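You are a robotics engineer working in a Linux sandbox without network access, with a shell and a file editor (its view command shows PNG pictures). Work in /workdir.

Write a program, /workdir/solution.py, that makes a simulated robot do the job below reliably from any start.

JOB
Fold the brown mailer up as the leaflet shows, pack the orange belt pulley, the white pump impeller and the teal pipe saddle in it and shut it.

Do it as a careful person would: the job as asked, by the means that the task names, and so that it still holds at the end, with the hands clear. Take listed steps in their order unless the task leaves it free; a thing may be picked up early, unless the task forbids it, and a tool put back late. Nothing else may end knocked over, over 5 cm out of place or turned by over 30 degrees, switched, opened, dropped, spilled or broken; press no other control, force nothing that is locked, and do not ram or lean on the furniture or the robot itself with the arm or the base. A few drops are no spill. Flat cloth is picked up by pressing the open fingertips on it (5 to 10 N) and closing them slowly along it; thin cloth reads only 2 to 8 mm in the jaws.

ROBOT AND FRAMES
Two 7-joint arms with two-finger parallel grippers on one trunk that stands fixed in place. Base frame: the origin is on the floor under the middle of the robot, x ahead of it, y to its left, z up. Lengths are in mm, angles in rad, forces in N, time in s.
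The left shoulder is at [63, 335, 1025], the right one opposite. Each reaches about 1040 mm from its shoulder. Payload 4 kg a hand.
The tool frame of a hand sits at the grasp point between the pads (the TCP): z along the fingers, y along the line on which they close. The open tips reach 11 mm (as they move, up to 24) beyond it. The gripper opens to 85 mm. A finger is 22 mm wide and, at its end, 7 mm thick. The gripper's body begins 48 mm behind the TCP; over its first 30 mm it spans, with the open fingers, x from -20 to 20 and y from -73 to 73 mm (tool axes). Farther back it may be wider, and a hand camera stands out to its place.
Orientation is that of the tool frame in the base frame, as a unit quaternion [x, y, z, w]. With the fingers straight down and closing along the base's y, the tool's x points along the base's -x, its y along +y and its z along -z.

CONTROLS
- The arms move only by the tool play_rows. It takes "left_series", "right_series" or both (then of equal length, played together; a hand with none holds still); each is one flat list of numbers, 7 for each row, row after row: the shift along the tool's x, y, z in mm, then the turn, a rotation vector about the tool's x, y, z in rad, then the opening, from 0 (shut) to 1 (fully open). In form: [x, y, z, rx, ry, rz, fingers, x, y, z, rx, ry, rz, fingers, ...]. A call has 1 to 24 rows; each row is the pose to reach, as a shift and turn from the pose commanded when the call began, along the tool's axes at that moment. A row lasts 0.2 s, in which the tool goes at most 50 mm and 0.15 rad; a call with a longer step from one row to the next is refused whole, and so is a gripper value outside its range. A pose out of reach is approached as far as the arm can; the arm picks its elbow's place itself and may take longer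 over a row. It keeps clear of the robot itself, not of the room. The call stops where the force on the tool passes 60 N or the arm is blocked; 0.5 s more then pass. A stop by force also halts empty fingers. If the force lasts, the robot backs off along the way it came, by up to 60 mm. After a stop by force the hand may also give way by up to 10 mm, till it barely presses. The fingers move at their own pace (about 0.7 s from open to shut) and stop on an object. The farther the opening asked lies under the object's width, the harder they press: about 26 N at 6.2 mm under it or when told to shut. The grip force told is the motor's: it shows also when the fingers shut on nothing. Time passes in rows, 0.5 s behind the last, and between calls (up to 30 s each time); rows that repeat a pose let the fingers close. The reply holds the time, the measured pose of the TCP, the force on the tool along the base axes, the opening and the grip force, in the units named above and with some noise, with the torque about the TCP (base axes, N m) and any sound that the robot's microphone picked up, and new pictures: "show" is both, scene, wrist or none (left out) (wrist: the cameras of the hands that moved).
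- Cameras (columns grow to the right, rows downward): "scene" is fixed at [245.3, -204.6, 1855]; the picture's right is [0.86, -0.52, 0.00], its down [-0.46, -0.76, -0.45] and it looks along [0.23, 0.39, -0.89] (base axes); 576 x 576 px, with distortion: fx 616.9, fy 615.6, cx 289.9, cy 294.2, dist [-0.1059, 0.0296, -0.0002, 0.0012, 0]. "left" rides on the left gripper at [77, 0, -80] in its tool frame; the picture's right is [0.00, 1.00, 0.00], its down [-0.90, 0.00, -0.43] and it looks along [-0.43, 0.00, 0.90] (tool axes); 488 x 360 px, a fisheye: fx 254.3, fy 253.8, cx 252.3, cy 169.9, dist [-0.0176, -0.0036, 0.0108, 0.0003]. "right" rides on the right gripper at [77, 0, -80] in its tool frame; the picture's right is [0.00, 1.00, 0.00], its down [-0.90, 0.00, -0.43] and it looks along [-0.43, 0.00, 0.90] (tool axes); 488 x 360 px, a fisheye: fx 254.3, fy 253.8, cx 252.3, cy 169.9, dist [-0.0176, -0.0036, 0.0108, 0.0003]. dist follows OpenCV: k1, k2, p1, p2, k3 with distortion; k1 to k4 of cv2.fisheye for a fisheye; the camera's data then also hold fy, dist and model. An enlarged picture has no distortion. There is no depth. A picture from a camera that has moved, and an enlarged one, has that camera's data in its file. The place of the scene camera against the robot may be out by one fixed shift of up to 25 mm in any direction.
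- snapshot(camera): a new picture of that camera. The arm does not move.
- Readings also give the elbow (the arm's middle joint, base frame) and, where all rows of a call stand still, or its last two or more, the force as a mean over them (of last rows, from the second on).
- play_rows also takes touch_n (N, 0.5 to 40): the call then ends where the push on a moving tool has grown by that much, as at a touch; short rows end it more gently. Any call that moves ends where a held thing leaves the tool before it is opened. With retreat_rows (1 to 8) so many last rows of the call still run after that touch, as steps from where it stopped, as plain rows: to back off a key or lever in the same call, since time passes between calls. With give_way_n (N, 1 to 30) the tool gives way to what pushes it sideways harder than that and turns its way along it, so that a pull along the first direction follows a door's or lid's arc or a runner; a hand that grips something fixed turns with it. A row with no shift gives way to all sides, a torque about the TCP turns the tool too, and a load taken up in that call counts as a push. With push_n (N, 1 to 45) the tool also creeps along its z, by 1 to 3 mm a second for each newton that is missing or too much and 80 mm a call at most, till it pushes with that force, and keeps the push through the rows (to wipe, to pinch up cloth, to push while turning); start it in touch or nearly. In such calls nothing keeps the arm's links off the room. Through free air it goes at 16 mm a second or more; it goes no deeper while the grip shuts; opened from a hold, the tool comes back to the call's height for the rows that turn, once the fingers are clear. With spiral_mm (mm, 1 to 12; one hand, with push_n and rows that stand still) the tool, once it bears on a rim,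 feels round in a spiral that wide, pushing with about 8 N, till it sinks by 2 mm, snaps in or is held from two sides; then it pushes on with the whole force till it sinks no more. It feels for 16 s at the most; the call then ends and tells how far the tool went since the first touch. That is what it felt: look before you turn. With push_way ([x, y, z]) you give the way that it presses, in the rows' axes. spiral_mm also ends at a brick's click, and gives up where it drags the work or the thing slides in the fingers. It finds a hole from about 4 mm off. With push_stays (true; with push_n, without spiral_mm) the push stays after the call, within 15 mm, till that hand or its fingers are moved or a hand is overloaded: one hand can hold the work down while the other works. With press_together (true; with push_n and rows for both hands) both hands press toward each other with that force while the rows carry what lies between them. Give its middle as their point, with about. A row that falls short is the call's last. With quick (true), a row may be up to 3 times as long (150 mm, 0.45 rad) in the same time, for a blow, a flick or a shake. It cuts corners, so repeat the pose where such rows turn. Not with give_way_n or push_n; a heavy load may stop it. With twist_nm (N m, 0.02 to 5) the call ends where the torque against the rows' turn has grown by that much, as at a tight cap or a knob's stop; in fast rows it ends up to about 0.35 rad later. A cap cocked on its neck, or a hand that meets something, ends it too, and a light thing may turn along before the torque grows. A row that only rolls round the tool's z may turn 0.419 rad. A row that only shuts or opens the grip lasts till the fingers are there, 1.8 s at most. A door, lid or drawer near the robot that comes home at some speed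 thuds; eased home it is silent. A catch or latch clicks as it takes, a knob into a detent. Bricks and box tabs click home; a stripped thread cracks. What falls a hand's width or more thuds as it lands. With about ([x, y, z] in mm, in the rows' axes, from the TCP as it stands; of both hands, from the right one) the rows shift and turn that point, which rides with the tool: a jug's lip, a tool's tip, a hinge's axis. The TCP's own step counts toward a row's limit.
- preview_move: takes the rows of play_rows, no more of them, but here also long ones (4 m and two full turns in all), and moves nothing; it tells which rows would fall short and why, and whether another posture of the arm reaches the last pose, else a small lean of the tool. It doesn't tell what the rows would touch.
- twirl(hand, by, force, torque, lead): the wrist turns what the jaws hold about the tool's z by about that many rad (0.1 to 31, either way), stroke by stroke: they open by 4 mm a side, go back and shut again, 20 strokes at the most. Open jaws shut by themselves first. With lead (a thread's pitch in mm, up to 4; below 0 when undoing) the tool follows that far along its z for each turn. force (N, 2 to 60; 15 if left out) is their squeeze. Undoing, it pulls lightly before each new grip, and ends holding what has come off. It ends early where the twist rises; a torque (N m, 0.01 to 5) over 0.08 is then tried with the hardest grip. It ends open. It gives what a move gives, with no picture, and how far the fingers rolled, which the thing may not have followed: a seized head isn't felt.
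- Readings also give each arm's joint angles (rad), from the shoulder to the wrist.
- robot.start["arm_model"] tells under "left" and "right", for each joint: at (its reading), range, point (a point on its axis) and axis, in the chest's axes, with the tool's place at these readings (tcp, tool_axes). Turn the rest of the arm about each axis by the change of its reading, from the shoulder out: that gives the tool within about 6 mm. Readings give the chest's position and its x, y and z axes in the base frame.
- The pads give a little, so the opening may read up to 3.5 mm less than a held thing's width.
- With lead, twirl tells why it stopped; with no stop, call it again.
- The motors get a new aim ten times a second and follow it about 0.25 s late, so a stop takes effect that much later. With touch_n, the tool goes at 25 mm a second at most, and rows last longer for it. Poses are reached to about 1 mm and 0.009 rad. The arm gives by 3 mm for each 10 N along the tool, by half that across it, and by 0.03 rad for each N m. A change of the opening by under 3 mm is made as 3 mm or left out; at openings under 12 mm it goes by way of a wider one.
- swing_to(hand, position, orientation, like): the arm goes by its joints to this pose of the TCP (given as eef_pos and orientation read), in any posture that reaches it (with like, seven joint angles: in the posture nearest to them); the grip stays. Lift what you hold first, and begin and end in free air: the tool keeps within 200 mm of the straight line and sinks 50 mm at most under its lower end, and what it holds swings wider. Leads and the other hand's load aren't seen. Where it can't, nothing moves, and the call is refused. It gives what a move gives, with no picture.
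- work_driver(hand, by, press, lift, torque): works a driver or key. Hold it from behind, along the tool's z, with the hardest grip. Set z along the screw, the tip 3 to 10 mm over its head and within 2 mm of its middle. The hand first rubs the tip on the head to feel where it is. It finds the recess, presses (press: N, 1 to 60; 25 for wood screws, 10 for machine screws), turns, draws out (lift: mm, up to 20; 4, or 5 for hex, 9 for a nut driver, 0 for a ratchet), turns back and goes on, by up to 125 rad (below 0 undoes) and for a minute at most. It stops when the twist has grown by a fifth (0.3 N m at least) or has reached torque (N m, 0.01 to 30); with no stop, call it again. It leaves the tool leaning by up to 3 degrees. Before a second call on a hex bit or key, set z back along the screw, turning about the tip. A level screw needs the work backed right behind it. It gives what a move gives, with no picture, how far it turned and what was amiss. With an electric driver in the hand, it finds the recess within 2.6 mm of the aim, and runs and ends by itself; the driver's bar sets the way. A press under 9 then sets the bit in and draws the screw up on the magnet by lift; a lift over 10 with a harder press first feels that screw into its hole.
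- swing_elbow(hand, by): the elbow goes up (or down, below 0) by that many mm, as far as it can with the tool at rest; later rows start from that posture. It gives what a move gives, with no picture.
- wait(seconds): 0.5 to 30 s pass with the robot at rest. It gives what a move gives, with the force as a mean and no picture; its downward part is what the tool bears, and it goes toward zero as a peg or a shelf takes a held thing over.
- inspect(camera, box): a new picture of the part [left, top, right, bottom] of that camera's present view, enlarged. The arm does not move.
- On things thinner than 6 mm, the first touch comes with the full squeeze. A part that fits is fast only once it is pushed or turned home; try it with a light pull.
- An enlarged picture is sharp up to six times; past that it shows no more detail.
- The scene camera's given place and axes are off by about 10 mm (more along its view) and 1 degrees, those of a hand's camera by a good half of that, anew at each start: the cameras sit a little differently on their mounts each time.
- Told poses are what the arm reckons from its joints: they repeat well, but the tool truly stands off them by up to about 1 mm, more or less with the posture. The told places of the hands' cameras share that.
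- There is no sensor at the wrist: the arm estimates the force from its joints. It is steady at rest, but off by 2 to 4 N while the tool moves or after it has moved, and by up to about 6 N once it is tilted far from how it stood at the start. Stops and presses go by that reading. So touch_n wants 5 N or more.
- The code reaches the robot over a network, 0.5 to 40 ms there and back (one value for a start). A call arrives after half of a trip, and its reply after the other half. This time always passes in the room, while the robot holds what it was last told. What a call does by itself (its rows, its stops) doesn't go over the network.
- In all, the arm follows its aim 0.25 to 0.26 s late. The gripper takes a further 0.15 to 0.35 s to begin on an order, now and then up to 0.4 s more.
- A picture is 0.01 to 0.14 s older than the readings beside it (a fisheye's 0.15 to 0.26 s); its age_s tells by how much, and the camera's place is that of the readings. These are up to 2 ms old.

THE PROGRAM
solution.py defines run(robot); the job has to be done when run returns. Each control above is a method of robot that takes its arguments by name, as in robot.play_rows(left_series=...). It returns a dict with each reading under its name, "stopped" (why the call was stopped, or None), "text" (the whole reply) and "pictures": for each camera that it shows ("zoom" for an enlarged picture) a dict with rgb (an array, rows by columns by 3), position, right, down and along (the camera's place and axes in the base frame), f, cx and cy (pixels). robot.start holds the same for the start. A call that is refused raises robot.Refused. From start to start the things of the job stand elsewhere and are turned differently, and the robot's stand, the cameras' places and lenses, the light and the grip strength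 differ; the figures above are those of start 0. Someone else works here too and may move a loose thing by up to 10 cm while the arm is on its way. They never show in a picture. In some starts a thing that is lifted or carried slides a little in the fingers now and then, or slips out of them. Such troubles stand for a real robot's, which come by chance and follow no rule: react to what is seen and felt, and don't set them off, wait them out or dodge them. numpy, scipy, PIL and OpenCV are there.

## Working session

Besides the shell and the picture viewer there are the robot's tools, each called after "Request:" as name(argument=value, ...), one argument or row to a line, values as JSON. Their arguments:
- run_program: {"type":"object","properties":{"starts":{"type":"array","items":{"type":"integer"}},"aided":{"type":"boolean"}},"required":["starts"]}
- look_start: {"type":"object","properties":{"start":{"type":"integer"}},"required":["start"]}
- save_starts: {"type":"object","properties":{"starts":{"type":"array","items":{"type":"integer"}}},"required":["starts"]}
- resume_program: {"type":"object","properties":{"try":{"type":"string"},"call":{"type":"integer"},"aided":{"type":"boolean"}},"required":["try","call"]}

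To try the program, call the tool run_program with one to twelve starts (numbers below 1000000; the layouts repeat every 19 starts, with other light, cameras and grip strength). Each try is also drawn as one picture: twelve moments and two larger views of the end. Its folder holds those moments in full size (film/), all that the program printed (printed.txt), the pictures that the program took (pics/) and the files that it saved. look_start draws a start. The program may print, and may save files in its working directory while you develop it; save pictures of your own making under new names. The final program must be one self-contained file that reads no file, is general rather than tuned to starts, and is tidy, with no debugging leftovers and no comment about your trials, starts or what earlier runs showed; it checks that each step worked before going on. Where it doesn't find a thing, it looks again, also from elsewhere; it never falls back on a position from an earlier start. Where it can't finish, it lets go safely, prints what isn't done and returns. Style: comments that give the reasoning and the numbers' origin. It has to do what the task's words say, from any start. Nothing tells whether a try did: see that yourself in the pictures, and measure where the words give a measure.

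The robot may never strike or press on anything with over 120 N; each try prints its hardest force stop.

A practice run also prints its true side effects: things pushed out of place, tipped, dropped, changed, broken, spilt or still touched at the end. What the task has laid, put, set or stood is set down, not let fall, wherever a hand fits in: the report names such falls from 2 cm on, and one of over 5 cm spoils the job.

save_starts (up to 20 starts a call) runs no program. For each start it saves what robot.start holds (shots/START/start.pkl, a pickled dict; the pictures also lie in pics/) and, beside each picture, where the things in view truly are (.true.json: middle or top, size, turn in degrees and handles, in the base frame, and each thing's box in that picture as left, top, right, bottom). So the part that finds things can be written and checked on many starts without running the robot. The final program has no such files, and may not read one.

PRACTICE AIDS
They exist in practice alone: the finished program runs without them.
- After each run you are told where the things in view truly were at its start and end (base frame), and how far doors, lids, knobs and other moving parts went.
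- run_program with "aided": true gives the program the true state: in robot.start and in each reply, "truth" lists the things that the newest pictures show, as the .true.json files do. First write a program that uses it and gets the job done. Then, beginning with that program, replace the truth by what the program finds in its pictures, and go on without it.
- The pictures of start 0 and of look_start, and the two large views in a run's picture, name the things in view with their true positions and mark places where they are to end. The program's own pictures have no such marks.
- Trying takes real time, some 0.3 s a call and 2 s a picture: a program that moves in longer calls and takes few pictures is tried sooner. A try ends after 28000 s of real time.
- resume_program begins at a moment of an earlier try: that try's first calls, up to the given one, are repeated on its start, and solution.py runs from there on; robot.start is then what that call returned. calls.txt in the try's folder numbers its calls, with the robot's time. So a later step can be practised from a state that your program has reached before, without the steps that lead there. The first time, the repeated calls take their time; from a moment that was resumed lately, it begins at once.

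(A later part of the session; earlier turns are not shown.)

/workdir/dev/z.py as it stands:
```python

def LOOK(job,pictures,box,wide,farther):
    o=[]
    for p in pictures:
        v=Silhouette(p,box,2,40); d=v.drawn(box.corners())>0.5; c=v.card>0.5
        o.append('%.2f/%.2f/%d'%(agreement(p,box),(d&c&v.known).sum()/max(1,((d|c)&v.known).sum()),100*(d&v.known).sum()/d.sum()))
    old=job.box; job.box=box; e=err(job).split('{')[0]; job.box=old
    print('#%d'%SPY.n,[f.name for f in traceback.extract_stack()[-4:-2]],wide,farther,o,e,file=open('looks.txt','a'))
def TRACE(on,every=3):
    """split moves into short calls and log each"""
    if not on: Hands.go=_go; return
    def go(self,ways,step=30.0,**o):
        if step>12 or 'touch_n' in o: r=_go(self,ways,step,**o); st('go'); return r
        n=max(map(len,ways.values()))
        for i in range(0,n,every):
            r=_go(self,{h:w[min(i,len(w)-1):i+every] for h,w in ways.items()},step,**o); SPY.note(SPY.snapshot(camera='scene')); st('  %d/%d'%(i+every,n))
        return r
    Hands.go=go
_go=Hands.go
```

```bash
cd /workdir && cat src/c_arms.py && cat src/g_walls.py
```

```text
# ------------------------------------------------------------------ the arms

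FINGER_X, FINGER_Y = 11.0, 6.6           # half width and thickness of a fingertip
OPEN = 85.0
FINGERS_DOWN = np.diag([1.0, -1.0, -1.0])


def finger_reach(gap):
    """How far the tips stand beyond the TCP: they swing on 57.5 mm links, from 11 (open) to 24."""
    return np.sqrt(57.5 ** 2 - (gap / 2 - 5.5) ** 2) - 33.2


def attitude(lean, toward, camera):
    """Tool axes of a hand that leans from upright by lean toward a heading; camera is the
    heading of its camera before it leans (degrees)."""
    return turn(heading(toward + 90) * lean * DEG) @ turn(UP * camera * DEG) @ FINGERS_DOWN


class Pose:
    """A hand's pose: the point between its fingertips' ends, its axes and the jaws' gap."""

    def __init__(self, tip, axes, gap=0.0):
        self.tip, self.axes, self.gap = np.array(tip, float), axes, float(gap)

    @property
    def tcp(self):
        return self.tip - self.axes[:, 2] * finger_reach(self.gap)

    def moved(self, shift):
        return Pose(self.tip + shift, self.axes, self.gap)

    def back(self, distance):
        return self.moved(-distance * self.axes[:, 2])

    def jaws(self, gap):
        return Pose(self.tip, self.axes, gap)

    def raised(self, z):
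        return self.moved(UP * max(0.0, z - self.tip[2]))

    def upright(self):
        axis = np.cross(UP, self.axes[:, 2])
        lean = np.arccos(np.clip(-self.axes[2, 2], -1, 1))
        return Pose(self.tip, turn(axis / np.sinc(lean / np.pi)) @ self.axes, self.gap)

    def hinged(self, point, axis, deg):
        R = turn(axis * deg * DEG)
        return Pose(point + R @ (self.tip - point), R @ self.axes, self.gap)

    def riding(self, mailer, goal):
        """The same hold on a mailer that has gone to goal."""
        return self.hinged(mailer.origin, UP, goal.yaw - mailer.yaw).moved(goal.origin - mailer.origin)


def gaze(eye, target, camera):
    """The pose of an open hand whose camera, at eye, has target a little above the picture's
    middle, where the fingers do not hide it."""
    axes = attitude(0, 0, camera)
    ray, wanted = axes @ [-np.sin(16 * DEG), 0, np.cos(16 * DEG)], unit(target - eye)
    axis = np.cross(ray, wanted)
    axes = turn(axis * np.arccos(ray @ wanted) / np.linalg.norm(axis)) @ axes
    return Pose(eye + axes @ [-77, 0, 80 + finger_reach(OPEN)], axes, OPEN)


def hand_balls(pose):
    """Rows of x, y, z, radius: balls that cover a hand, with some room for a camera's error."""
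    half, tip = pose.gap / 2, finger_reach(pose.gap)
    balls = [(0, 0, -75, 36), (83, 0, -92, 28), (55, 0, -165, 55)]
    balls += [(0, 0, z, 52) for z in range(-125, -330, -40)]
    for s in (1, -1):
        balls += [(0, s * (half + 3), tip - back, 15) for back in (6, 18, 30)]
        balls += [(0, s * (half + 16), tip - 50, 23), (0, s * (half / 2 + 28), -62, 27)]
    balls = np.array(balls, float)
    return np.c_[balls[:, :3] @ pose.axes.T + pose.tcp, balls[:, 3]]


class Chain:
    """Kinematics of one arm, from the model that the robot gives."""

    def __init__(self, start, hand):
        model = start["arm_model"][hand]
        chest, at = np.array(start["chest axes"]).T, np.array(start["chest position"])
        self.side = SIDE[hand]
        self.zero, self.stops = np.array(model["at"]), np.array(model["range"])[:, 1]
        self.points = np.array(model["point"]) @ chest.T + at
        self.axes = np.array([unit(chest @ a) for a in model["axis"]])
        self.tcp = chest @ model["tcp"] + at
        self.tool = Rotation.from_matrix(chest @ np.array(model["tool_axes"]).T).as_matrix()

    def wrist(self, pose):
        return pose.tcp - np.linalg.norm(self.tcp - self.points[5]) * pose.axes[:, 2]

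    def slack(self, pose):
        """How far the wrist is inside its range, 250 to 730 mm from the shoulder."""
        return 240 - abs(np.linalg.norm(self.wrist(pose) - self.points[1]) - 490)

    def roll(self, pose):
        """The camera's heading, counted from the line out from the shoulder. The wrist's stop lies
        near 180 degrees."""
        out, camera = pose.tip - self.points[1], pose.axes[:, 0]
        return np.arctan2(np.cross(out, camera)[2], out[:2] @ camera[:2]) / DEG

    def rolling(self, start, goal):
        """A way that turns the hand about the upright without passing that stop."""
        roll = (self.roll(start) - self.roll(goal)) * DEG
        return [Pose(goal.tip + (start.tip - goal.tip) * k, turn(UP * roll * k) @ goal.axes, goal.gap)
                for k in (2 / 3, 1 / 3, 0)]

    def posture(self, pose, swivel):
        """Joint angles for a pose, with the elbow swivelled outward from the top by so many
        degrees. Each pair of joints points one link: upper arm, forearm, hand."""
        shoulder, elbow, wrist = self.points[1::2]
        upper, fore = np.linalg.norm(elbow - shoulder), np.linalg.norm(wrist - elbow)
        reach = self.wrist(pose) - shoulder
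        distance, line = np.linalg.norm(reach), unit(reach)
        along = min(upper, (distance ** 2 + upper ** 2 - fore ** 2) / (2 * distance))
        aside = turn(line * self.side * swivel * DEG) @ unit(UP - line * line[2])
        first = line * along + aside * np.sqrt(upper ** 2 - along ** 2)
        links = [(self.axes[2] * (self.axes[2] @ (elbow - shoulder)), first),
                 (self.axes[4] * (self.axes[4] @ (wrist - elbow)), reach - first),
                 (self.tool[:, 2], pose.axes[:, 2])]
        links = [link for link in links for _ in range(2)] + [(self.tool[:, 0], pose.axes[:, 0])]
        R, turns = np.eye(3), []
        for axis, (link, goal) in zip(self.axes, links):
            a, b = np.cross(axis, link), np.cross(axis, R.T @ goal)
            turns.append(np.arctan2(axis @ np.cross(a, b), a @ b))
            R = R @ turn(axis * turns[-1])
        joints = self.zero + turns
        # Shoulder and wrist can each bend two ways. Bent backward, as an arm may be at first, they
        # need half a turn more of the joints on either side, which brings those to their stops.
        for bend in (1, 5):
            if self.zero[bend] < 0:
                joints[bend - 1:bend + 2] = joints[bend - 1:bend + 2] * [1, -1, 1] + [np.pi, 0, np.pi]
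        return (joints + np.pi) % (2 * np.pi) - np.pi

    def margin(self, joints, poses):
        """How near the joints come to their stops (rad) if the hand goes on through these poses
        by the least joint motion, as it does in rows. A low elbow counts as a stop, too."""
        least, poses = np.inf, list(poses)
        for _ in range(600):
            R, t, points, axes = np.eye(3), np.zeros(3), [], []
            for point, axis, angle in zip(self.points, self.axes, joints - self.zero):
                points.append(R @ point + t)
                axes.append(R @ axis)
                R = R @ turn(axis * angle)
                t = points[-1] - R @ point
            least = min(least, *np.delete(self.stops - np.abs(joints), 3), (points[3][2] - 900) / 200)
            tcp = R @ self.tcp + t
            error = np.r_[(poses[0].tcp - tcp) / 300, turn_of(poses[0].axes @ (R @ self.tool).T)]
            if np.linalg.norm(error) < 0.03:
                poses.pop(0)
            if not poses or least < -0.3:
                break
            slopes = np.hstack([np.cross(axes, tcp - points) / 300, axes]).T
            joints = joints + slopes.T @ np.linalg.solve(slopes @ slopes.T + 1e-4 * np.eye(6),
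                                                         error * min(1, 0.07 / np.linalg.norm(error)))
        return least

    def postures(self, poses):
        """Postures for the first pose, those first that suit the way through the others."""
        tight = []
        for swivel in (25, 45, 10, 65, -5, 85, -20, -35):
            joints = self.posture(poses[0], swivel)
            margin = self.margin(joints, poses)
            if margin > 0.45:
                yield joints
            else:
                tight.append((margin, joints))
        yield from (joints for _, joints in sorted(tight, key=lambda pair: -pair[0]))


class Hands:
    """Moves both hands through poses given in the base frame."""

    def __init__(self, robot):
        self.robot = robot
        self.now = robot.start
        self.chains = {hand: Chain(robot.start, hand) for hand in SIDE}
        self.aim, self.clicks = {}, 0
        for hand in SIDE:
            self.take_reading(hand)

    def call(self, control, **arguments):
        reply = getattr(self.robot, control)(**arguments)
        if "left_eef_pos" in reply:
            self.now = reply
            self.clicks += "heard: click" in reply["text"]
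        return reply

    def measured(self, hand, gap=None):
        axes = Rotation.from_quat(self.now[f"{hand}_orientation"]).as_matrix()
        gap = self.width(hand) if gap is None else gap
        return Pose(self.now[f"{hand}_eef_pos"] + axes[:, 2] * finger_reach(gap), axes, gap)

    def take_reading(self, hand, gap=None):
        self.aim[hand] = self.measured(hand, gap)

    def rows_through(self, ways, step):
        """Poses 0.2 s apart along the ways, which the hands follow in step with each other."""
        rows = {hand: [] for hand in ways}
        last = {hand: self.aim[hand] for hand in ways}
        for i in range(max(map(len, ways.values()))):
            goal = {hand: way[min(i, len(way) - 1)] for hand, way in ways.items()}
            twist = {hand: turn_of(last[hand].axes.T @ goal[hand].axes) for hand in ways}
            n = int(np.ceil(max(max(np.linalg.norm(goal[h].tip - last[h].tip) / step,
                                    np.linalg.norm(twist[h]) / 0.13,
                                    abs(goal[h].gap - last[h].gap) / 20, 0.5) for h in ways)))
            for hand in ways:
                a, b = last[hand], goal[hand]
                rows[hand] += [Pose(a.tip + (b.tip - a.tip) * k, a.axes @ turn(twist[hand] * k),
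                                    a.gap + (b.gap - a.gap) * k) for k in np.arange(1, n + 1) / n]
            last = goal
        return rows

    def go(self, ways, step=30.0, loose=False, roughly=False, **options):
        """Follow ways ({hand: [poses]}) at step mm a row. True if a touch ended the move.
        Loose moves fold card between open jaws, where it may come and go as it likes.
        Rough ones are in free air, and may end where the arm reaches no farther."""
        rows = self.rows_through(ways, step)
        while any(rows.values()):
            series = {}
            for hand, poses in rows.items():
                base = self.aim[hand]
                series[f"{hand}_series"] = [
                    float(x) for p in poses[:24]
                    for x in (*base.axes.T @ (p.tcp - base.tcp), *turn_of(base.axes.T @ p.axes),
                              np.clip(p.gap / OPEN, 0, 1))]
            reply = self.call("play_rows", **series, **options)
            stopped = reply["stopped"] or "".join(
                line for line in reply["text"].split("\n") if "out of reach" in line)
            if not stopped:
                self.aim.update({hand: poses[:24][-1] for hand, poses in rows.items()})
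                rows = {hand: poses[24:] for hand, poses in rows.items()}
                continue
            row = re.search(r"row (\d+)", stopped)
            done = min(int(row.group(1)) if row else 1, *map(len, rows.values()))
            # A stop sets the aim of both hands to where they are, so an idle hand has to press anew.
            left = {hand: rows[hand][done - 1:] if hand in rows else [self.aim[hand]] for hand in SIDE}
            for hand, poses in left.items():
                self.take_reading(hand, poses[0].gap)
            if "touch_n" in options and "as much as was asked" in stopped:
                return True
            if roughly and "out of reach" in stopped:
                return False
            if not (loose and "left the tool" in stopped):
                raise Trouble(stopped)
            rows = self.rows_through(left, step)
        return False

    def move(self, hand, *poses, **options):
        return self.go({hand: list(poses)}, **options)

    def jaws(self, hand, gap, **options):
        """Open or shut with the tips at rest. The fingers begin up to 0.75 s late."""
        self.move(hand, *[self.aim[hand].jaws(gap)] * 4, **options)

    def width(self, hand):
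        return min(OPEN, self.now[f"{hand}_grip_width"])

    def holds_card(self, hand, thickness=CARD):
        """The pads give a little, and a flap that lies aslant keeps them apart."""
        return 0.6 * thickness - 0.3 < self.width(hand) < thickness + 4

    def wait(self, seconds):
        self.call("wait", seconds=seconds)

    def swing(self, hand, pose, *later):
        """Go to a pose by the joints. Rows alone let a joint drift into its stop, so each piece
        of work begins in a posture that suits its later poses."""
        def swung(joints):
            try:
                return self.call("swing_to", hand=hand, position=pose.tcp.tolist(), like=joints.tolist(),
                                 orientation=Rotation.from_matrix(pose.axes).as_quat().tolist())
            except self.robot.Refused as refusal:
                print(f"The {hand} arm tries another posture: {refusal}")
                return None

        postures = self.chains[hand].postures([pose, *later])
        best = next(postures)
        if not swung(best) and any(map(swung, postures)):
            swung(best)                  # from another posture there may be a way to it
        self.take_reading(hand, self.aim[hand].gap)
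        self.move(hand, pose)

    def balls(self):
        """Balls that cover both hands and forearms."""
        balls = []
        for hand in SIDE:
            pose = self.measured(hand)
            forearm = np.linspace(self.chains[hand].wrist(pose), self.now[f"{hand}_elbow"], 6)
            balls += [hand_balls(pose), np.c_[forearm, [70] * 6]]
        return np.vstack(balls)

    # ---- the front wall
    # Flat card gives no hold, so the blank is slid until its front wall stands 24 mm over the
    # table's edge, where a finger gets under it.

    @staticmethod
    def cage(box, spots, wider=0.0, z=-1.5):
        """Shut fingertips in two cut-outs of the blank. They have to bear on the table, or the
        card would slip under them."""
        poses = {}
        for hand, (u, v) in spots.items():
            aside = np.sign(v) * wider * (abs(v) < 100)
            poses[hand] = box.pose((SIDE[hand] * (u + wider), v + aside, z))
        return poses

    def plan_drag(self):
        """The cut-outs and the way to the edge that leave most room to the blank and the arms. The
        notches hold it best; the corners beside the ears are nearer, but leave 4 degrees of play."""
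        notch, front, rear = (123.5, 124.5), (143.6, -65.5), (143.6, 65.5)
        plans = []
        for y in range(100, 320, 20):
            goal = self.square_at(self.edge + LID_V - 24, y)
            later = self.want({"right": [self.front_grip(goal)], "left": [self.floor_hold(goal)]})
            for bulge in ((0, 0), (0, 40), (0, 80), (0, -40), (-30, 0), (30, 0), (-30, 60), (30, 60)):
                way = [self.box.between(goal, k).moved(np.array([*bulge, 0]) * np.sin(np.pi * k))
                       for k in np.linspace(0, 1, 11)]
                drawback = later + self.crowding(way[1:]) + 0.03 * (abs(y - 170) + np.hypot(*bulge))
                for rank, spots in enumerate(({"right": notch, "left": notch}, {"right": front, "left": rear})):
                    cages = [self.cage(box, spots, 12, z) for box in way[::2] for z in (0, 170)]
                    off_table = max(self.edge + 15 - pose.tip[0] for cage in cages for pose in cage.values())
                    want = self.want({hand: [cage[hand] for cage in cages] for hand in SIDE})
                    plans.append((drawback + want + 2 * max(off_table, 0) + 14 * rank, spots, way))
        return min(plans, key=lambda plan: plan[0])[1:]

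    def bring_to_edge(self):
        hands = self.hands
        spots, way = self.plan_drag()
        for hand in SIDE:
            self.ready(hand, *[self.cage(box, spots)[hand] for box in way[::5]])
        for _ in range(5):
            hands.go({hand: [pose] for hand, pose in self.cage(self.box, spots, 12, 170).items()}, step=40)
            planned = self.box
            self.look(*SIDE)
            overhang = self.edge - self.box.at(38, -LID_V, 0)[0]
            if 16 < overhang < min(45, self.edge - NEAREST_RIM) and abs(self.box.yaw - SQUARE) < 5:
                return
            spots, way = self.plan_drag()
            if np.linalg.norm(self.box.origin - planned.origin) > 15:
                continue                 # it has been moved: look again from the new place
            hands.go({hand: [pose.back(170), pose.back(15)]
                      for hand, pose in self.cage(self.box, spots, 12).items()}, step=40)
            cages = [self.cage(self.box, spots, 12)] + [self.cage(box, spots) for box in way]
            cages.append(self.cage(way[-1], spots, 8, 0))
            hands.go({hand: [cage[hand] for cage in cages] for hand in SIDE}, step=9)
            self.box = way[-1]
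        raise Trouble("the blank was not brought to the table's edge")

    @staticmethod
    def along_front(box, angle, aslant):
        """Axes of a hand whose jaws fit a front wall at this angle. It slants to the right in
        the wall's plane, and its camera is on the left."""
        return turn(box.axes[:, 0] * (90 - angle) * DEG) @ box.attitude(aslant, 0, 180)

    def front_grip(self, box):
        return Pose(box.bent({"front": FIRST_GRIP}).on("front", 38, 32 - LID_V),
                    self.along_front(box, FIRST_GRIP, 19))

    @staticmethod
    def floor_hold(box):
        return box.pose((-30, 10, CARD), 8, 135)

    def raise_front_wall(self):
        """The left hand presses the floor down; the right lifts the wall on one finger and takes
        it. True if it is in the jaws."""
        hands, box = self.hands, self.box
        axes, hold = self.front_grip(box).axes, self.floor_hold(box)
        across = box.bent({"front": FIRST_GRIP}).frame("front")[0][:, 2]

        def under(angle, deep, gap):
            rim = box.bent({"front": angle}).on("front", 38, -LID_V, -CARD / 2)
            return Pose(rim + np.cross(across, box.axes[:, 0]) * deep + across * gap / 2, axes, gap)

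        # The finger draws out a little as it lifts, so that friction helps and does not jam the rim.
        # It starts no deeper than 20 mm, as the arm keeps 6 mm over the top of the robot's own base.
        lifting = [under(*stage) for stage in np.linspace((0, 20, 82), (FIRST_GRIP, 15, 22), 12)]
        later = self.place_for_back_wall()
        self.ready("right", lifting[0], *[self.walked(later, self.front_grip(later), *angles)
                                        for angles in ((0, FIRST_GRIP), (70, 92), WALK, (0, 90))])
        hands.move("left", hold.back(60), hold.back(8))
        hands.move("left", hold.moved(-8 * UP), step=5)
        start = lifting[0].moved(-7 * box.axes[:, 1])
        hands.move("right", start.back(40).raised(box.origin[2] + 110), start.back(40), step=40)
        hands.move("right", start, step=8, roughly=True)
        hands.move("right", *lifting, under(FIRST_GRIP, 32, 16), step=8)
        hands.move("right", self.front_grip(box), step=3)
        hands.jaws("right", 0)
        hands.move("left", hold.back(30), box.pose((-150, 60, 170), 25, 170))
        held = hands.holds_card("right")
        if held:
            self.box = box.bent({"front": FIRST_GRIP})
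        else:
            self.let_go("right")
        self.look("left", creases=["front"])
        return held

    def take_front_wall(self):
        for _ in range(3):
            self.bring_to_edge()
            if self.raise_front_wall():
                return
        raise Trouble("the front wall is not in the jaws")

    # ---- the back wall

    def carry(self, hand, goal):
        """Slide the mailer over the table by the wall that the hand holds."""
        grip = self.hands.aim[hand]
        self.hands.move(hand, *[grip.riding(self.box, self.box.between(goal, k)) for k in (0.5, 1)], step=12)
        self.box = goal

    @staticmethod
    def walked(box, grip, floor, wall):
        """The grip on the front wall, with the floor turned up about the back crease and the
        wall at an angle to the table."""
        axis = -box.axes[:, 0]
        grip = grip.hinged(box.at(0, -FLOOR_V, CARD / 2), axis, wall - floor - FIRST_GRIP)
        return grip.hinged(box.at(0, FLOOR_V, CARD / 2), axis, floor)

    @staticmethod
    def tuck_hold(box):
        return box.pose((-35, 240, CARD), 25, 170)

    def find_place(self, places, poses, points=RIM):
        """The best of some places (x, y, drawback) to slide the mailer to, for the poses that the
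        hands will need there."""
        def drawback(place):
            goal = self.square_at(*place[:2])
            way = [self.box.between(goal, k) for k in (0.25, 0.5, 0.75, 1)]
            return place[2] + self.crowding(way, points) + self.want(poses(goal))

        return self.square_at(*min(places, key=drawback)[:2])

    def place_for_back_wall(self):
        """Near enough for the right arm, but with the back crease still on the table."""
        def poses(box):
            grip = self.front_grip(box)
            return {"right": [grip, self.walked(box, grip, *WALK)], "left": [self.tuck_hold(box)]}

        nearest = max(300, self.edge - 10)
        return self.find_place([(nearest + x, self.box.origin[1] + y, 0.02 * abs(x - 30) + 0.03 * abs(y))
                                for x in range(0, 100, 15) for y in range(-100, 101, 20)], poses)

    def fold_back_wall(self):
        """No finger gets under the back wall, so it is held down and the floor is turned over
        it. A crease keeps 0.55 of its bend, and at 140 degrees the ears meet the sides."""
        hands, (top, slant) = self.hands, WALK
        self.carry("right", self.place_for_back_wall())
        box, grip, hold = self.box, hands.aim["right"], self.tuck_hold(self.box)
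        hands.move("left", hold.back(100), hold.back(10))
        hands.move("left", hold.moved(-7 * UP), step=5)
        hands.move("right", *[self.walked(box, grip, a, np.interp(a, [0, top], [FIRST_GRIP, slant]))
                              for a in span(0, top, 6)], step=10)
        st('walk')
        hands.wait(5)
        # The left hand lets go once the floor is well past upright, and cannot tip back again.
        back = [self.walked(box, grip, a, np.interp(a, [0, 68, 92], [91, 102, slant])) for a in range(132, -1, -6)]
        hands.move("right", *back[:11], step=10)
        st('back')
        hands.move("left", hold.back(30), hold.back(30).moved(box.axes @ [-200, 0, 100]))
        hands.move("right", *back[11:], step=10)
        self.box = box.bent({"front": 90, "back": 70})
```

```bash
cd /workdir && cat src/a_base.py src/f_job.py src/k_run.py; sed -n 1,12p src/g_walls.py
```

```text
"""Fold a roll-end mailer from its flat blank, pack three parts in it and shut it.

The program keeps a model of the mailer: its place and the angle of every crease. The hands'
cameras bring it up to date before each fold, by fitting its silhouette to the card that they see,
and every pose of a hand is worked out from it. The scene camera is not used, as its place is known
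too roughly for 3 mm card. Card springs back by nearly half, so each crease is bent well past its
final angle, while the other hand holds the mailer.

Lengths are in mm, and angles in degrees unless they are a joint's.
"""
import re
from functools import partial

import cv2
import numpy as np
from scipy.spatial.transform import Rotation

DEG = np.pi / 180
SIDE = {"right": 1, "left": -1}          # sign of u (below) on each hand's side
OTHER = {"right": "left", "left": "right"}
UP = np.array([0.0, 0.0, 1.0])


class Trouble(Exception):
    """A step has not worked."""


def unit(v):
    v = np.asarray(v, float)
    return v / np.linalg.norm(v)


def turn(v):
    """Rotation matrix of a rotation vector."""
    return cv2.Rodrigues(np.asarray(v, float))[0]


def turn_of(R):
    return Rotation.from_matrix(R).as_rotvec()


def heading(deg):
    return np.array([np.cos(deg * DEG), np.sin(deg * DEG), 0.0])


def mirrored(hand, deg):
    """A heading in the mailer's axes, given for the right hand."""
    return deg if hand == "right" else 180 - deg


def span(a, b, step):
    """Evenly spaced values from a to b, both included, at most step apart."""
    return np.linspace(a, b, max(2, int(np.ceil(abs(b - a) / step)) + 1))


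# ------------------------------------------------------------------- the job

SQUARE = -90.0                           # the mailer is worked on with its lid away from the robot
NEAREST_RIM = 184.0                      # x; any nearer, the robot's base leaves the hand no room at the rim
FIRST_GRIP = 65.0                        # angle at which the front wall is first taken
WALK = 138.0, 118.0                      # the floor's and the front wall's angle as the back crease is set


class Job:
    def __init__(self, robot):
        self.hands = Hands(robot)
        self.cameras = {hand: Camera() for hand in SIDE}
        self.box = self.room = self.edge = None
        self.bench = None                # where the mailer is put for packing and closing
        self.taken_from = None           # the grip on the part that is being carried

    # ---- getting about and looking

    def station(self, hand, axes=attitude(0, 0, 0), gap=OPEN):
        """A place out at the hand's own side of the mailer and higher than it, where the arm may
        swing. A hand that leans outward stays nearer."""
        out = np.array([0.0, -SIDE[hand], 0.0])
        tip = self.box.origin + out * (380 + 120 * axes[:, 2] @ out) + UP * 290
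        tip[0] = np.clip(tip[0], 400, 470)
        return Pose(tip, axes, gap)

    def retire(self, hand):
        pose = self.hands.aim[hand].upright()
        self.hands.move(hand, self.station(hand, pose.axes, pose.gap), step=40, roughly=True)

    def ready(self, hand, *poses):
        """Turn a hand at its station for work that runs through these poses, and back."""
        self.retire(hand)
        start, end = (self.station(hand, pose.axes, pose.gap) for pose in (poses[0], poses[-1].upright()))
        self.hands.swing(hand, start, *poses, end)

    def view(self, hand, camera):
        """From here a hand sees the whole mailer, at a slant that shows how its flaps stand."""
        return self.box.pose((0, 10, 45), 42, mirrored(hand, 0), camera).back(235)

    def peek(self, hand, camera, poses, creases=()):
        """Get ready for work at the hand's own side, and stop on the way in for a look."""
        self.ready(hand, self.view(hand, camera), *poses)
        self.hands.move(hand, self.view(hand, camera), step=40)
        self.look(hand, creases=creases)

    def until_folded(self, hand, creases, least, yielding):
        """Repeat a loop's body till its creases are seen to have kept at least so many degrees.
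        The yielding ones may have shifted on the way."""
        for _ in range(3):
            yield
            self.hands.move(hand, self.view(hand, 90), step=40)
            pictures = self.look(hand, creases=yielding + creases)
            self.box = search_angles(pictures, self.box, creases)
            st('kept '+err(self))
            if min(self.box.angles[name] for name in creases) > least:
                return
        raise Trouble(f"the {' or the '.join(creases)} does not stay folded")

    def slack(self, hand, *poses):
        return min(self.hands.chains[hand].slack(pose) for pose in poses)

    def photo(self, hand):
        self.hands.wait(0.5)             # a picture may be a quarter of a second old
        shot = self.hands.call("snapshot", camera=hand)["pictures"][hand]
        balls = self.hands.balls()
        if self.taken_from:
            balls = np.vstack([balls, [*self.hands.aim["right"].tip, 32]])
        return Picture(shot, self.cameras[hand], balls)

    def look(self, *hands, creases=()):
        """Bring the model up to date with what these hands see. If it does not match, search
        wider, allowing for flaps that have been brushed, and then again from farther off."""
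        flaps = [name for name in ("lid", "tuck", "left wing", "right wing") if name not in creases]
        for farther in (0, 90):
            if farther:
                self.hands.go({hand: [self.hands.aim[hand].back(farther)] for hand in hands})
            pictures = [self.photo(hand) for hand in hands]
            box = self.box
            for wide in (False, True):
                if wide:
                    box = search_pose(pictures, self.box, 120, (-24, -12, 0, 12, 24))
                    box = search_angles(pictures, fit(pictures, box, levels=(6,)), creases)
                box = fit(pictures, box, [*creases, *flaps] if wide else creases)
                LOOK(self,pictures,box,wide,farther)
                if np.mean([agreement(picture, box) for picture in pictures]) > 0.75:
                    self.box = box
                    return pictures
        raise Trouble("the mailer does not look as it should")

    def survey(self):
        """Find the blank, the table's height and edge and the free room, and calibrate the cameras."""
        hands, cameras = self.hands, list(self.cameras.values())
        for height in (440, 520, 480):
            for hand, s in SIDE.items():
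                spot = np.array([480, 70 - s * 220, USUAL_TABLE])
                hands.swing(hand, gaze(spot + [-40, -s * 80, height], spot, 0))
            wide = [self.photo(hand) for hand in SIDE]
            self.box = fit(wide, find_blank(wide), height=True)
            if max(agreement(picture, self.box) for picture in wide) < 0.3:
                continue
            near = self.look_round()
            self.box = fit(near, self.box, height=True, cameras=cameras)
            if min(agreement(picture, self.box) for picture in near) > 0.7:
                break
            for camera in cameras:       # the blank has not lain still
                camera.mount = np.zeros(6)
        else:
            raise Trouble("the flat mailer was not found")
        self.box = self.box.moved(UP * (self.feel_table() - self.box.origin[2]))
        self.box = fit(near, self.box, cameras=cameras, levels=(3, 1))
        self.edge = front_edge(wide + near, self.box)
        self.room = Room(wide + near, self.box, self.edge)

    def look_round(self):
        """Seen with the hand turned three ways, the blank shows how each camera is mounted."""
        pictures, middle = [], self.box.at(0, 50, 0)
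        for hand, s in SIDE.items():
            self.hands.swing(OTHER[hand], self.station(OTHER[hand]))
            home = unit((self.hands.chains[hand].points[1] - middle) * [1, 1, 0])
            for camera in (0, -s * 65, s * 85):
                for nearer in range(40, 300, 20):
                    pose = gaze(middle + UP * 350 + home * nearer + heading(camera) * 30, middle, camera)
                    if self.slack(hand, pose) > 30:
                        break
                self.hands.swing(hand, pose)
                pictures.append(self.photo(hand))
        return pictures

    def feel_table(self):
        """The pictures give the table's height only to 5 mm; a touch on the floor panel does better."""
        spot = Pose(self.box.origin, attitude(0, 0, 0))
        self.hands.swing("left", spot.back(150))
        self.hands.move("left", spot.back(20))
        if not self.hands.move("left", spot.back(-12), step=2, touch_n=6):
            raise Trouble("the table was not felt")
        height = self.hands.measured("left").tip[2] - CARD
        self.hands.move("left", spot.back(150))
        return height

    # ---- finding room

    def crowding(self, way, points=RIM):
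        """How much points of the mailer lack of 15 mm of room on a way, and of 25 at its end."""
        room = [self.room.clearance(points @ box.axes.T + box.origin) for box in way]
        return 4 * max(15 - min(room), 0) + 2 * max(25 - room[-1], 0)

    def want(self, poses):
        """How much the arms lack of an easy reach to these poses ({hand: [poses]})."""
        least = np.array([self.slack(hand, *poses[hand]) for hand in poses])
        return np.sum(0.2 * np.maximum(50 - least, 0) + 3 * np.maximum(15 - least, 0))

    def square_at(self, x, y):
        return Mailer([x, y, self.box.origin[2]], SQUARE, self.box.angles)

    # ---- the whole job, in the leaflet's order

    def fold_front_and_back(self):
        self.take_front_wall()
        self.fold_back_wall()
        self.make_room_for_sides()
        self.overbend_back_wall()

    def fold_all_ears(self):
        self.fold_ears("left")
        self.hand_over("left")
        self.fold_ears("right")

    def fold_sides(self):
        self.nudge_back_wall("right")
        self.fold_side("right")
        self.take_side("right")
        self.let_go("left")
        self.fold_side("left")
        self.make_room_for_packing()

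    def fold_flaps(self):
        self.retire("right")
        self.take_side("left")
        self.back_to_bench()
        self.bend_tuck()
        self.fold_wing("right")
        self.take_side("right")
        self.let_go("left")
        self.fold_wing("left")

    def close(self):
        self.press_left_wall()
        self.let_go("right")
        self.shut_lid()
        for hand in SIDE:
            self.retire(hand)

    def give_up(self):
        for hand in SIDE if self.box else ():
            try:
                if hand == "right" and self.taken_from:
                    self.empty_hand()
                self.let_go(hand)
            except (Trouble, self.hands.robot.Refused) as trouble:
                print(f"The {hand} hand could not get right away: {trouble}")


def run(robot):
    job = Job(robot)
    steps = [("find the mailer", job.survey),
             ("fold up its front and back", job.fold_front_and_back),
             ("fold in its ears", job.fold_all_ears),
             ("roll over and lock its sides", job.fold_sides),
             *[(f"pack the {name}", partial(job.pack, name)) for name in PARTS],
             ("fold its tuck and wings", job.fold_flaps),
             ("shut it", job.close)]
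    for n, (_, step) in enumerate(steps):
        try:
            step()
        except Exception as trouble:     # whatever has gone wrong, the hands have to let go
            print(f"Stopped: {trouble}. Not done: {'; '.join(what for what, _ in steps[n:])}.")
            job.give_up()
            return
    print("The mailer is folded, packed and shut.")

    # ---- the front wall
    # Flat card gives no hold, so the blank is slid until its front wall stands 24 mm over the
    # table's edge, where a finger gets under it.

    @staticmethod
    def cage(box, spots, wider=0.0, z=-1.5):
        """Shut fingertips in two cut-outs of the blank. They have to bear on the table, or the
        card would slip under them."""
        poses = {}
        for hand, (u, v) in spots.items():
            aside = np.sign(v) * wider * (abs(v) < 100)
```

```bash
cd /workdir && ls runs | tail -15; for s in 745196 901754; do echo == $s; ls runs/111_start$s; cat runs/111_start$s/printed.txt; tail -45 runs/111_start$s/calls.txt | cut -c1-220; done
```

```text
109_start906750
109_start907417
110_start906750
111_start170980
111_start179666
111_start224036
111_start252491
111_start504477
111_start554824
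111_start745196
111_start774935
111_start825427
111_start828888
111_start901754
111_start906750
== 745196
calls.txt
film
film.png
pics
printed.txt
solution.py
Stopped: right hand out of reach, approached as far as the arm can: row 10 (row 10: joint 3, 7 at its end (1 is at the shoulder); short by 5.0 mm and 0.017 rad). Not done: fold up its front and back; fold in its ears; roll over and lock its sides; pack the orange belt pulley; pack the white pump impeller; pack the teal pipe saddle; fold its tuck and wings; shut it.
The right hand could not get right away: right hand out of reach, approached as far as the arm can: row 2 (row 2: joint 3, 7 at its end (1 is at the shoulder); short by 10.0 mm and 0.017 rad)
37 91.6 s swing_to
38 93.5 s play_rows
39 95.0 s play_rows
40 97.1 s play_rows
41 98.6 s play_rows
42 102.6 s play_rows
43 105.0 s swing_to
44 107.0 s play_rows
45 110.4 s play_rows
46 113.7 s swing_to
47 114.4 s play_rows
48 117.0 s play_rows
49 118.0 s wait
50 118.0 s snapshot
51 119.1 s wait
52 119.1 s snapshot
53 122.0 s play_rows
54 126.1 s play_rows
55 128.3 s play_rows
56 129.3 s wait
57 129.4 s snapshot
58 130.4 s wait
59 130.4 s snapshot
60 134.0 s play_rows
61 139.1 s swing_to
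62 140.8 s play_rows
63 143.2 s play_rows
64 144.5 s play_rows
65 148.5 s play_rows
66 150.3 s play_rows
67 154.5 s play_rows
68 155.8 s play_rows
69 157.1 s play_rows
70 159.4 s play_rows
71 160.4 s wait
72 160.5 s snapshot
73 163.8 s play_rows
74 166.1 s play_rows
75 167.4 s play_rows
76 170.7 s play_rows
77 172.8 s play_rows
78 173.7 s play_rows
79 176.6 s play_rows
80 178.1 s play_rows
81 181.3 s play_rows
== 901754
calls.txt
film
film.png
pics
printed.txt
solution.py
Stopped: stopped in row 8 (right hand): the arm was blocked (forearm on the robot's body); the commanded pose is now the measured one. Not done: fold up its front and back; fold in its ears; roll over and lock its sides; pack the orange belt pulley; pack the white pump impeller; pack the teal pipe saddle; fold its tuck and wings; shut it.
The right hand could not get right away: stopped in row 1 (right hand): the arm was blocked (forearm on the robot's body); the commanded pose is now the measured one
The left hand could not get right away: stopped in row 1 (right hand): the arm was blocked (hand on something outside); the commanded pose is now the measured one
32 71.3 s snapshot
33 81.8 s swing_to
34 82.6 s play_rows
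35 83.6 s wait
36 83.6 s snapshot
37 94.1 s swing_to
38 95.7 s play_rows
39 97.2 s play_rows
40 100.6 s play_rows
41 102.4 s play_rows
42 106.7 s play_rows
43 108.0 s swing_to
44 109.9 s play_rows
45 112.7 s play_rows
46 114.3 s swing_to
47 115.1 s play_rows
48 117.4 s play_rows
49 118.5 s wait
50 118.5 s snapshot
51 119.7 s wait
52 119.7 s snapshot
53 122.4 s play_rows
54 126.0 s play_rows
55 127.7 s play_rows
56 128.7 s wait
57 128.7 s snapshot
58 129.8 s wait
59 129.9 s snapshot
60 132.7 s play_rows
61 137.9 s swing_to
62 139.6 s play_rows
63 142.5 s play_rows
64 143.8 s play_rows
65 147.2 s play_rows
66 148.8 s play_rows
67 153.0 s play_rows
68 154.9 s play_rows
69 156.3 s play_rows
70 159.4 s play_rows
71 160.4 s wait
72 160.5 s snapshot
73 164.1 s play_rows
74 164.7 s play_rows
75 166.8 s play_rows
76 167.4 s play_rows
```

```bash
cd /workdir && cat mk2.sh; cat dev/drv.py; cat mkfinal.sh; cat lg.sh lf.sh
```

```text
#!/bin/bash
# usage: mk2.sh "python list of stages" ["('057_start3',call)"]
(cat src/[a-y]_*.py dev/model.py dev/geo.py dev/aid.py dev/drv.py dev/z.py dev/z2.py; echo "def run(robot): drive(robot,$1,${2:-None})") > solution.py; python3 -m py_compile solution.py

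# ---- dev driver
import time,traceback,glob,os
PICS=[]
_photo=Job.photo
def photo(self,hand):
    p=_photo(self,hand); PICS.append(dict(shot=p.shot,hand=hand,balls=self.hands.balls(),n=SPY.n,truth={k:v for k,v in SPY.T.items()},seen=set(SPY.seen),mount=self.cameras[hand].mount.copy(),box=self.box and (self.box.origin,self.box.yaw,self.box.angles))); return p
Job.photo=photo
_postures=Chain.postures
def postures(self,poses):
    import itertools
    J=_postures(self,poses); j=next(J); m=self.margin(j,poses); J=itertools.chain([j],J)
    if m<0.12: log('   #%d margin %.2f %s'%(SPY.n,m,[f.name for f in traceback.extract_stack()[-5:-2]]))
    return J
Chain.postures=postures
ALL=['survey','take_front_wall','fold_back_wall','make_room_for_sides','overbend_back_wall',('fold_ears','left'),('hand_over','left'),('fold_ears','right'),('nudge_back_wall','right'),('fold_side','right'),('take_side','right'),('let_go','left'),('fold_side','left'),'make_room_for_packing']+[('pack',n) for n in PARTS]+[('retire','right'),('take_side','left'),'back_to_bench','bend_tuck',('fold_wing','right'),('take_side','right'),('let_go','left'),('fold_wing','left'),'press_left_wall',('let_go','right'),'shut_lid',('retire','left'),('retire','right')]
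def st(tag):
    if 'brown mailer' in SPY.T: SPY.st(tag)
    else: log('#%d'%SPY.n,tag)
def err(job):
    if 'brown mailer' not in SPY.T or job.box is None: return ''
    m=SPY.mailer(); b=job.box
    return 'err %s %.1f %s'%((m.axes.T@(b.origin-m.origin)).round(1).tolist(),b.yaw-m.yaw,{n:round(b.angles[n]-m.angles[n]) for n in CREASES if abs(b.angles[n]-m.angles[n])>2.5 and n in SPY.seen})
def plain(x):
    if type(x).__name__ in('Pose','Mailer','Camera','Room'): return ('@'+type(x).__name__,{k:plain(v) for k,v in x.__dict__.items()})
    if isinstance(x,dict): return {k:plain(v) for k,v in x.items()}
    if isinstance(x,list): return [plain(v) for v in x]
    return x
def unplain(x):
    if isinstance(x,tuple) and len(x)==2 and isinstance(x[0],str) and x[0][:1]=='@':
        c=globals()[x[0][1:]]; o=c.__new__(c); o.__dict__.update({k:unplain(v) for k,v in x[1].items()}); return o
    if isinstance(x,dict): return {k:unplain(v) for k,v in x.items()}
    if isinstance(x,list): return [unplain(v) for v in x]
    return x
DEPTH=[0]
def wrap(name):
    f=getattr(Job,name)
    def g(job,*a):
        t=time.time(); DEPTH[0]+=1
        try: r=f(job,*a)
        except Exception as e:
            if DEPTH[0]==1:
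                st('FAILED'); log(''.join(traceback.format_exc().splitlines(True)[-9:]) if not isinstance(e,Trouble) else repr(e)+' '+' '.join(f.name+':%d'%f.lineno for f in traceback.extract_tb(e.__traceback__)))
            raise
        finally: DEPTH[0]-=1
        if DEPTH[0]==0:
            st('== '+' '.join([name,*map(str,a)])+' %.0fs '%(time.time()-t)+err(job))
            pickle.dump(plain({**{k:v for k,v in job.__dict__.items() if k!='hands'},'aim':job.hands.aim,'T':SPY.T}),open('state_%d.pkl'%SPY.n,'wb'))
        return r
    setattr(Job,name,g)
for name in {s[0] if isinstance(s,tuple) else s for s in ALL}: wrap(name)
_init=Job.__init__
def init(self,robot):
    global JOB
    _init(self,robot); JOB=self
Job.__init__=init
_run=run
def drive(robot,stages,resume=None):
    global SPY
    SPY=Spy(robot)
    if stages is ALL and not resume: _run(SPY)
    else:
        job=Job(SPY)
        if resume:
            S=unplain(pickle.load(open(glob.glob('/workdir/runs/%s*/state_%d.pkl'%resume)[0],'rb'))); SPY.n=resume[1]; SPY.T={**S.pop('T'),**SPY.T}; job.hands.aim=S.pop('aim'); job.__dict__.update(S)
        try:
            for s in stages:
                if callable(s): s(job); continue
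                s=s if isinstance(s,tuple) else (s,)
                getattr(job,s[0])(*s[1:])
        except Exception as e: log(repr(e))
    pickle.dump(PICS,open('pics.pkl','wb'))
#!/bin/bash
# builds the final, self-contained solution.py from src (debug lines stripped)
cat src/[a-y]_*.py | grep -vE "^\s*(st\(|LOOK\(|m=SPY)" > solution.py; python3 -m py_compile solution.py && ! grep -nE "SPY|err\(|LOOK" solution.py; wc -l solution.py
#!/bin/bash
# lg.sh [s|a] [grep pattern]: logs of the newest run (all its starts)
n=$(ls runs | tail -1 | cut -d_ -f1); date +%T
for d in runs/${n}_*; do echo "--- $d"
if [ "$1" = s ]; then sed -E 's/ (rfe|rbe|lfe|lbe|ro|lo|rt|lt|ri|li)[=~][0-9]+//g' $d/log.txt; else cat $d/log.txt; fi | grep -E "${2:-.}" | cut -c1-330; head -c 600 $d/printed.txt 2>/dev/null; done
#!/bin/bash
# lf.sh [n last lines] [run number]: warnings and the end of each log
n=${2:-$(ls runs | tail -1 | cut -d_ -f1)}; date +%T
for d in runs/${n}_*; do echo "--- $d"; grep -E "^   #" $d/log.txt | grep -v "heard: click" | sed 's/; the commanded pose is now the measured one//' | cut -c1-150; grep -vE "^   #" $d/log.txt | tail -${1:-2} | sed -E 's/ d\[[-0-9,]*\]//g' | cut -c1-340;  head -c 400 $d/printed.txt 2>/dev/null; done
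```

```bash
cd /workdir && ./mk2.sh "ALL[:3]" && cat dev/aid.py | head -90; cat dev/z.py | head -60
```

```text
# ---- dev: truth and logging
import pickle
np.set_printoptions(precision=1, suppress=True, linewidth=200)
LOG=open('log.txt','w'); JL=open('joints.txt','w')
def log(*a): print(*a,file=LOG,flush=True)
def short_name(n):
    n=n.replace('brown mailer ','')
    return {'front wall':'front','back wall':'back','tuck flap':'tuck'}.get(n,n.replace('lid wing','wing').replace('outer wall','outer').replace('wall top','top').replace('inner wall','inner'))
class Spy:
    def __init__(s,robot,n0=0):
        s.r=robot; s.Refused=robot.Refused; s.start=dict(robot.start); s.T={}; s.seen=set(); s.n=n0; s.last=robot.start; s.minhh=1e9; s.minq=(9,''); s.minel=1e9
        if 'arm_model' not in s.start: s.start.update(MODEL)
        s.note(s.start)
    def note(s,r):
        if r.get('truth'): s.seen=set()
        for t in r.get('truth') or []: s.T[short_name(t['name'])]=t; s.seen.add(short_name(t['name']))
        if 'left_eef_pos' in r:
            s.last=r; P=[]
            for h in SIDE:
                ax=Rotation.from_quat(r[h+'_orientation']).as_matrix(); g=min(85,r[h+'_grip_width'])
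                P.append(Pose(r[h+'_eef_pos']+ax[:,2]*finger_reach(g),ax,g))
                q=np.array(r[h+'_joint angles']); lim=np.array(MODEL['arm_model'][h]['range'])
                mg=np.minimum(q-lim[:,0],lim[:,1]-q); s.minq=min(s.minq,(mg.min(),h[0]+str(mg.argmin()+1))); s.minel=min(s.minel,r[h+'_elbow'][2])
            print(s.n,[f.name for f in traceback.extract_stack() if f.name in dir(Job)][-2:],*[' '.join('%5.2f'%x for x in r[h+'_joint angles'])+' el%d |'%r[h+'_elbow'][2] for h in ('left','right')],file=JL,flush=True)
            s.P=P; s.minhh=min(s.minhh,hh_dist(*P))
            ex=[x for x in r['text'].split('\n') if not x.startswith(('clock','left_','right_','chest','left joints','right joints')) and 'as much as was asked' not in x]
            if ex: log('   #%d'%s.n,' '.join(ex)[:230])
        return r
    def __getattr__(s,name):
        def f(**k):
            s.n+=1
            return s.note(getattr(s.r,name)(**k))
        return f
    def mailer(s):
        T=s.T; m=T['brown mailer']; A={n:T[n]['now'] for n in CREASES if n in T}
        return Mailer([m['centre'][0],m['centre'][1],740.],m['yaw'],A)
    def st(s,tag,ref=None):
        m=s.mailer(); t=s.T['brown mailer']; ref=ref or m
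        ab=lambda n:''.join(w[0] for w in n.split()) if ' ' in n else n
        a=' '.join('%s%s%.0f'%(ab(n),'=' if n in s.seen else '~',v) for n,v in m.angles.items() if abs(v)>1.5)
        hs=' '.join('%s%s d%s f%s g%.0f'%(h[0].upper(),(m.axes.T@(P.tip-m.origin)).round(0).astype(int).tolist(),(m.axes.T@(P.tcp-JOB.hands.aim[h].tcp)).round(0).astype(int).tolist(),(m.axes.T@s.last[h+'_force']).round(0).astype(int).tolist(),s.last[h+'_grip_width']) for h,P in zip(SIDE,s.P)).replace(', ',',')
        log('#%d'%s.n,tag,'|',a,'|',[int(x) for x in t['centre']],int(t['yaw']),t['tilt'],'|',hs,'| hh%.0f q%.2f%s el%.0f sw%d,%d'%(s.minhh,*s.minq,s.minel,*[swivel_of(Chain(s.start,h),s.last[h+'_joint angles']) for h in SIDE]))
        s.minhh=1e9; s.minq=(9,''); s.minel=1e9

def LOOK(job,pictures,box,wide,farther):
    o=[]
    for p in pictures:
        v=Silhouette(p,box,2,40); d=v.drawn(box.corners())>0.5; c=v.card>0.5
        o.append('%.2f/%.2f/%d'%(agreement(p,box),(d&c&v.known).sum()/max(1,((d|c)&v.known).sum()),100*(d&v.known).sum()/d.sum()))
    old=job.box; job.box=box; e=err(job).split('{')[0]; job.box=old
    print('#%d'%SPY.n,[f.name for f in traceback.extract_stack()[-4:-2]],wide,farther,o,e,file=open('looks.txt','a'))
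def TRACE(on,every=3):
    """split moves into short calls and log each"""
    if not on: Hands.go=_go; return
    def go(self,ways,step=30.0,**o):
        if step>12 or 'touch_n' in o: r=_go(self,ways,step,**o); st('go'); return r
        n=max(map(len,ways.values()))
        for i in range(0,n,every):
            r=_go(self,{h:w[min(i,len(w)-1):i+every] for h,w in ways.items()},step,**o); SPY.note(SPY.snapshot(camera='scene')); st('  %d/%d'%(i+every,n))
        return r
    Hands.go=go
_go=Hands.go
```

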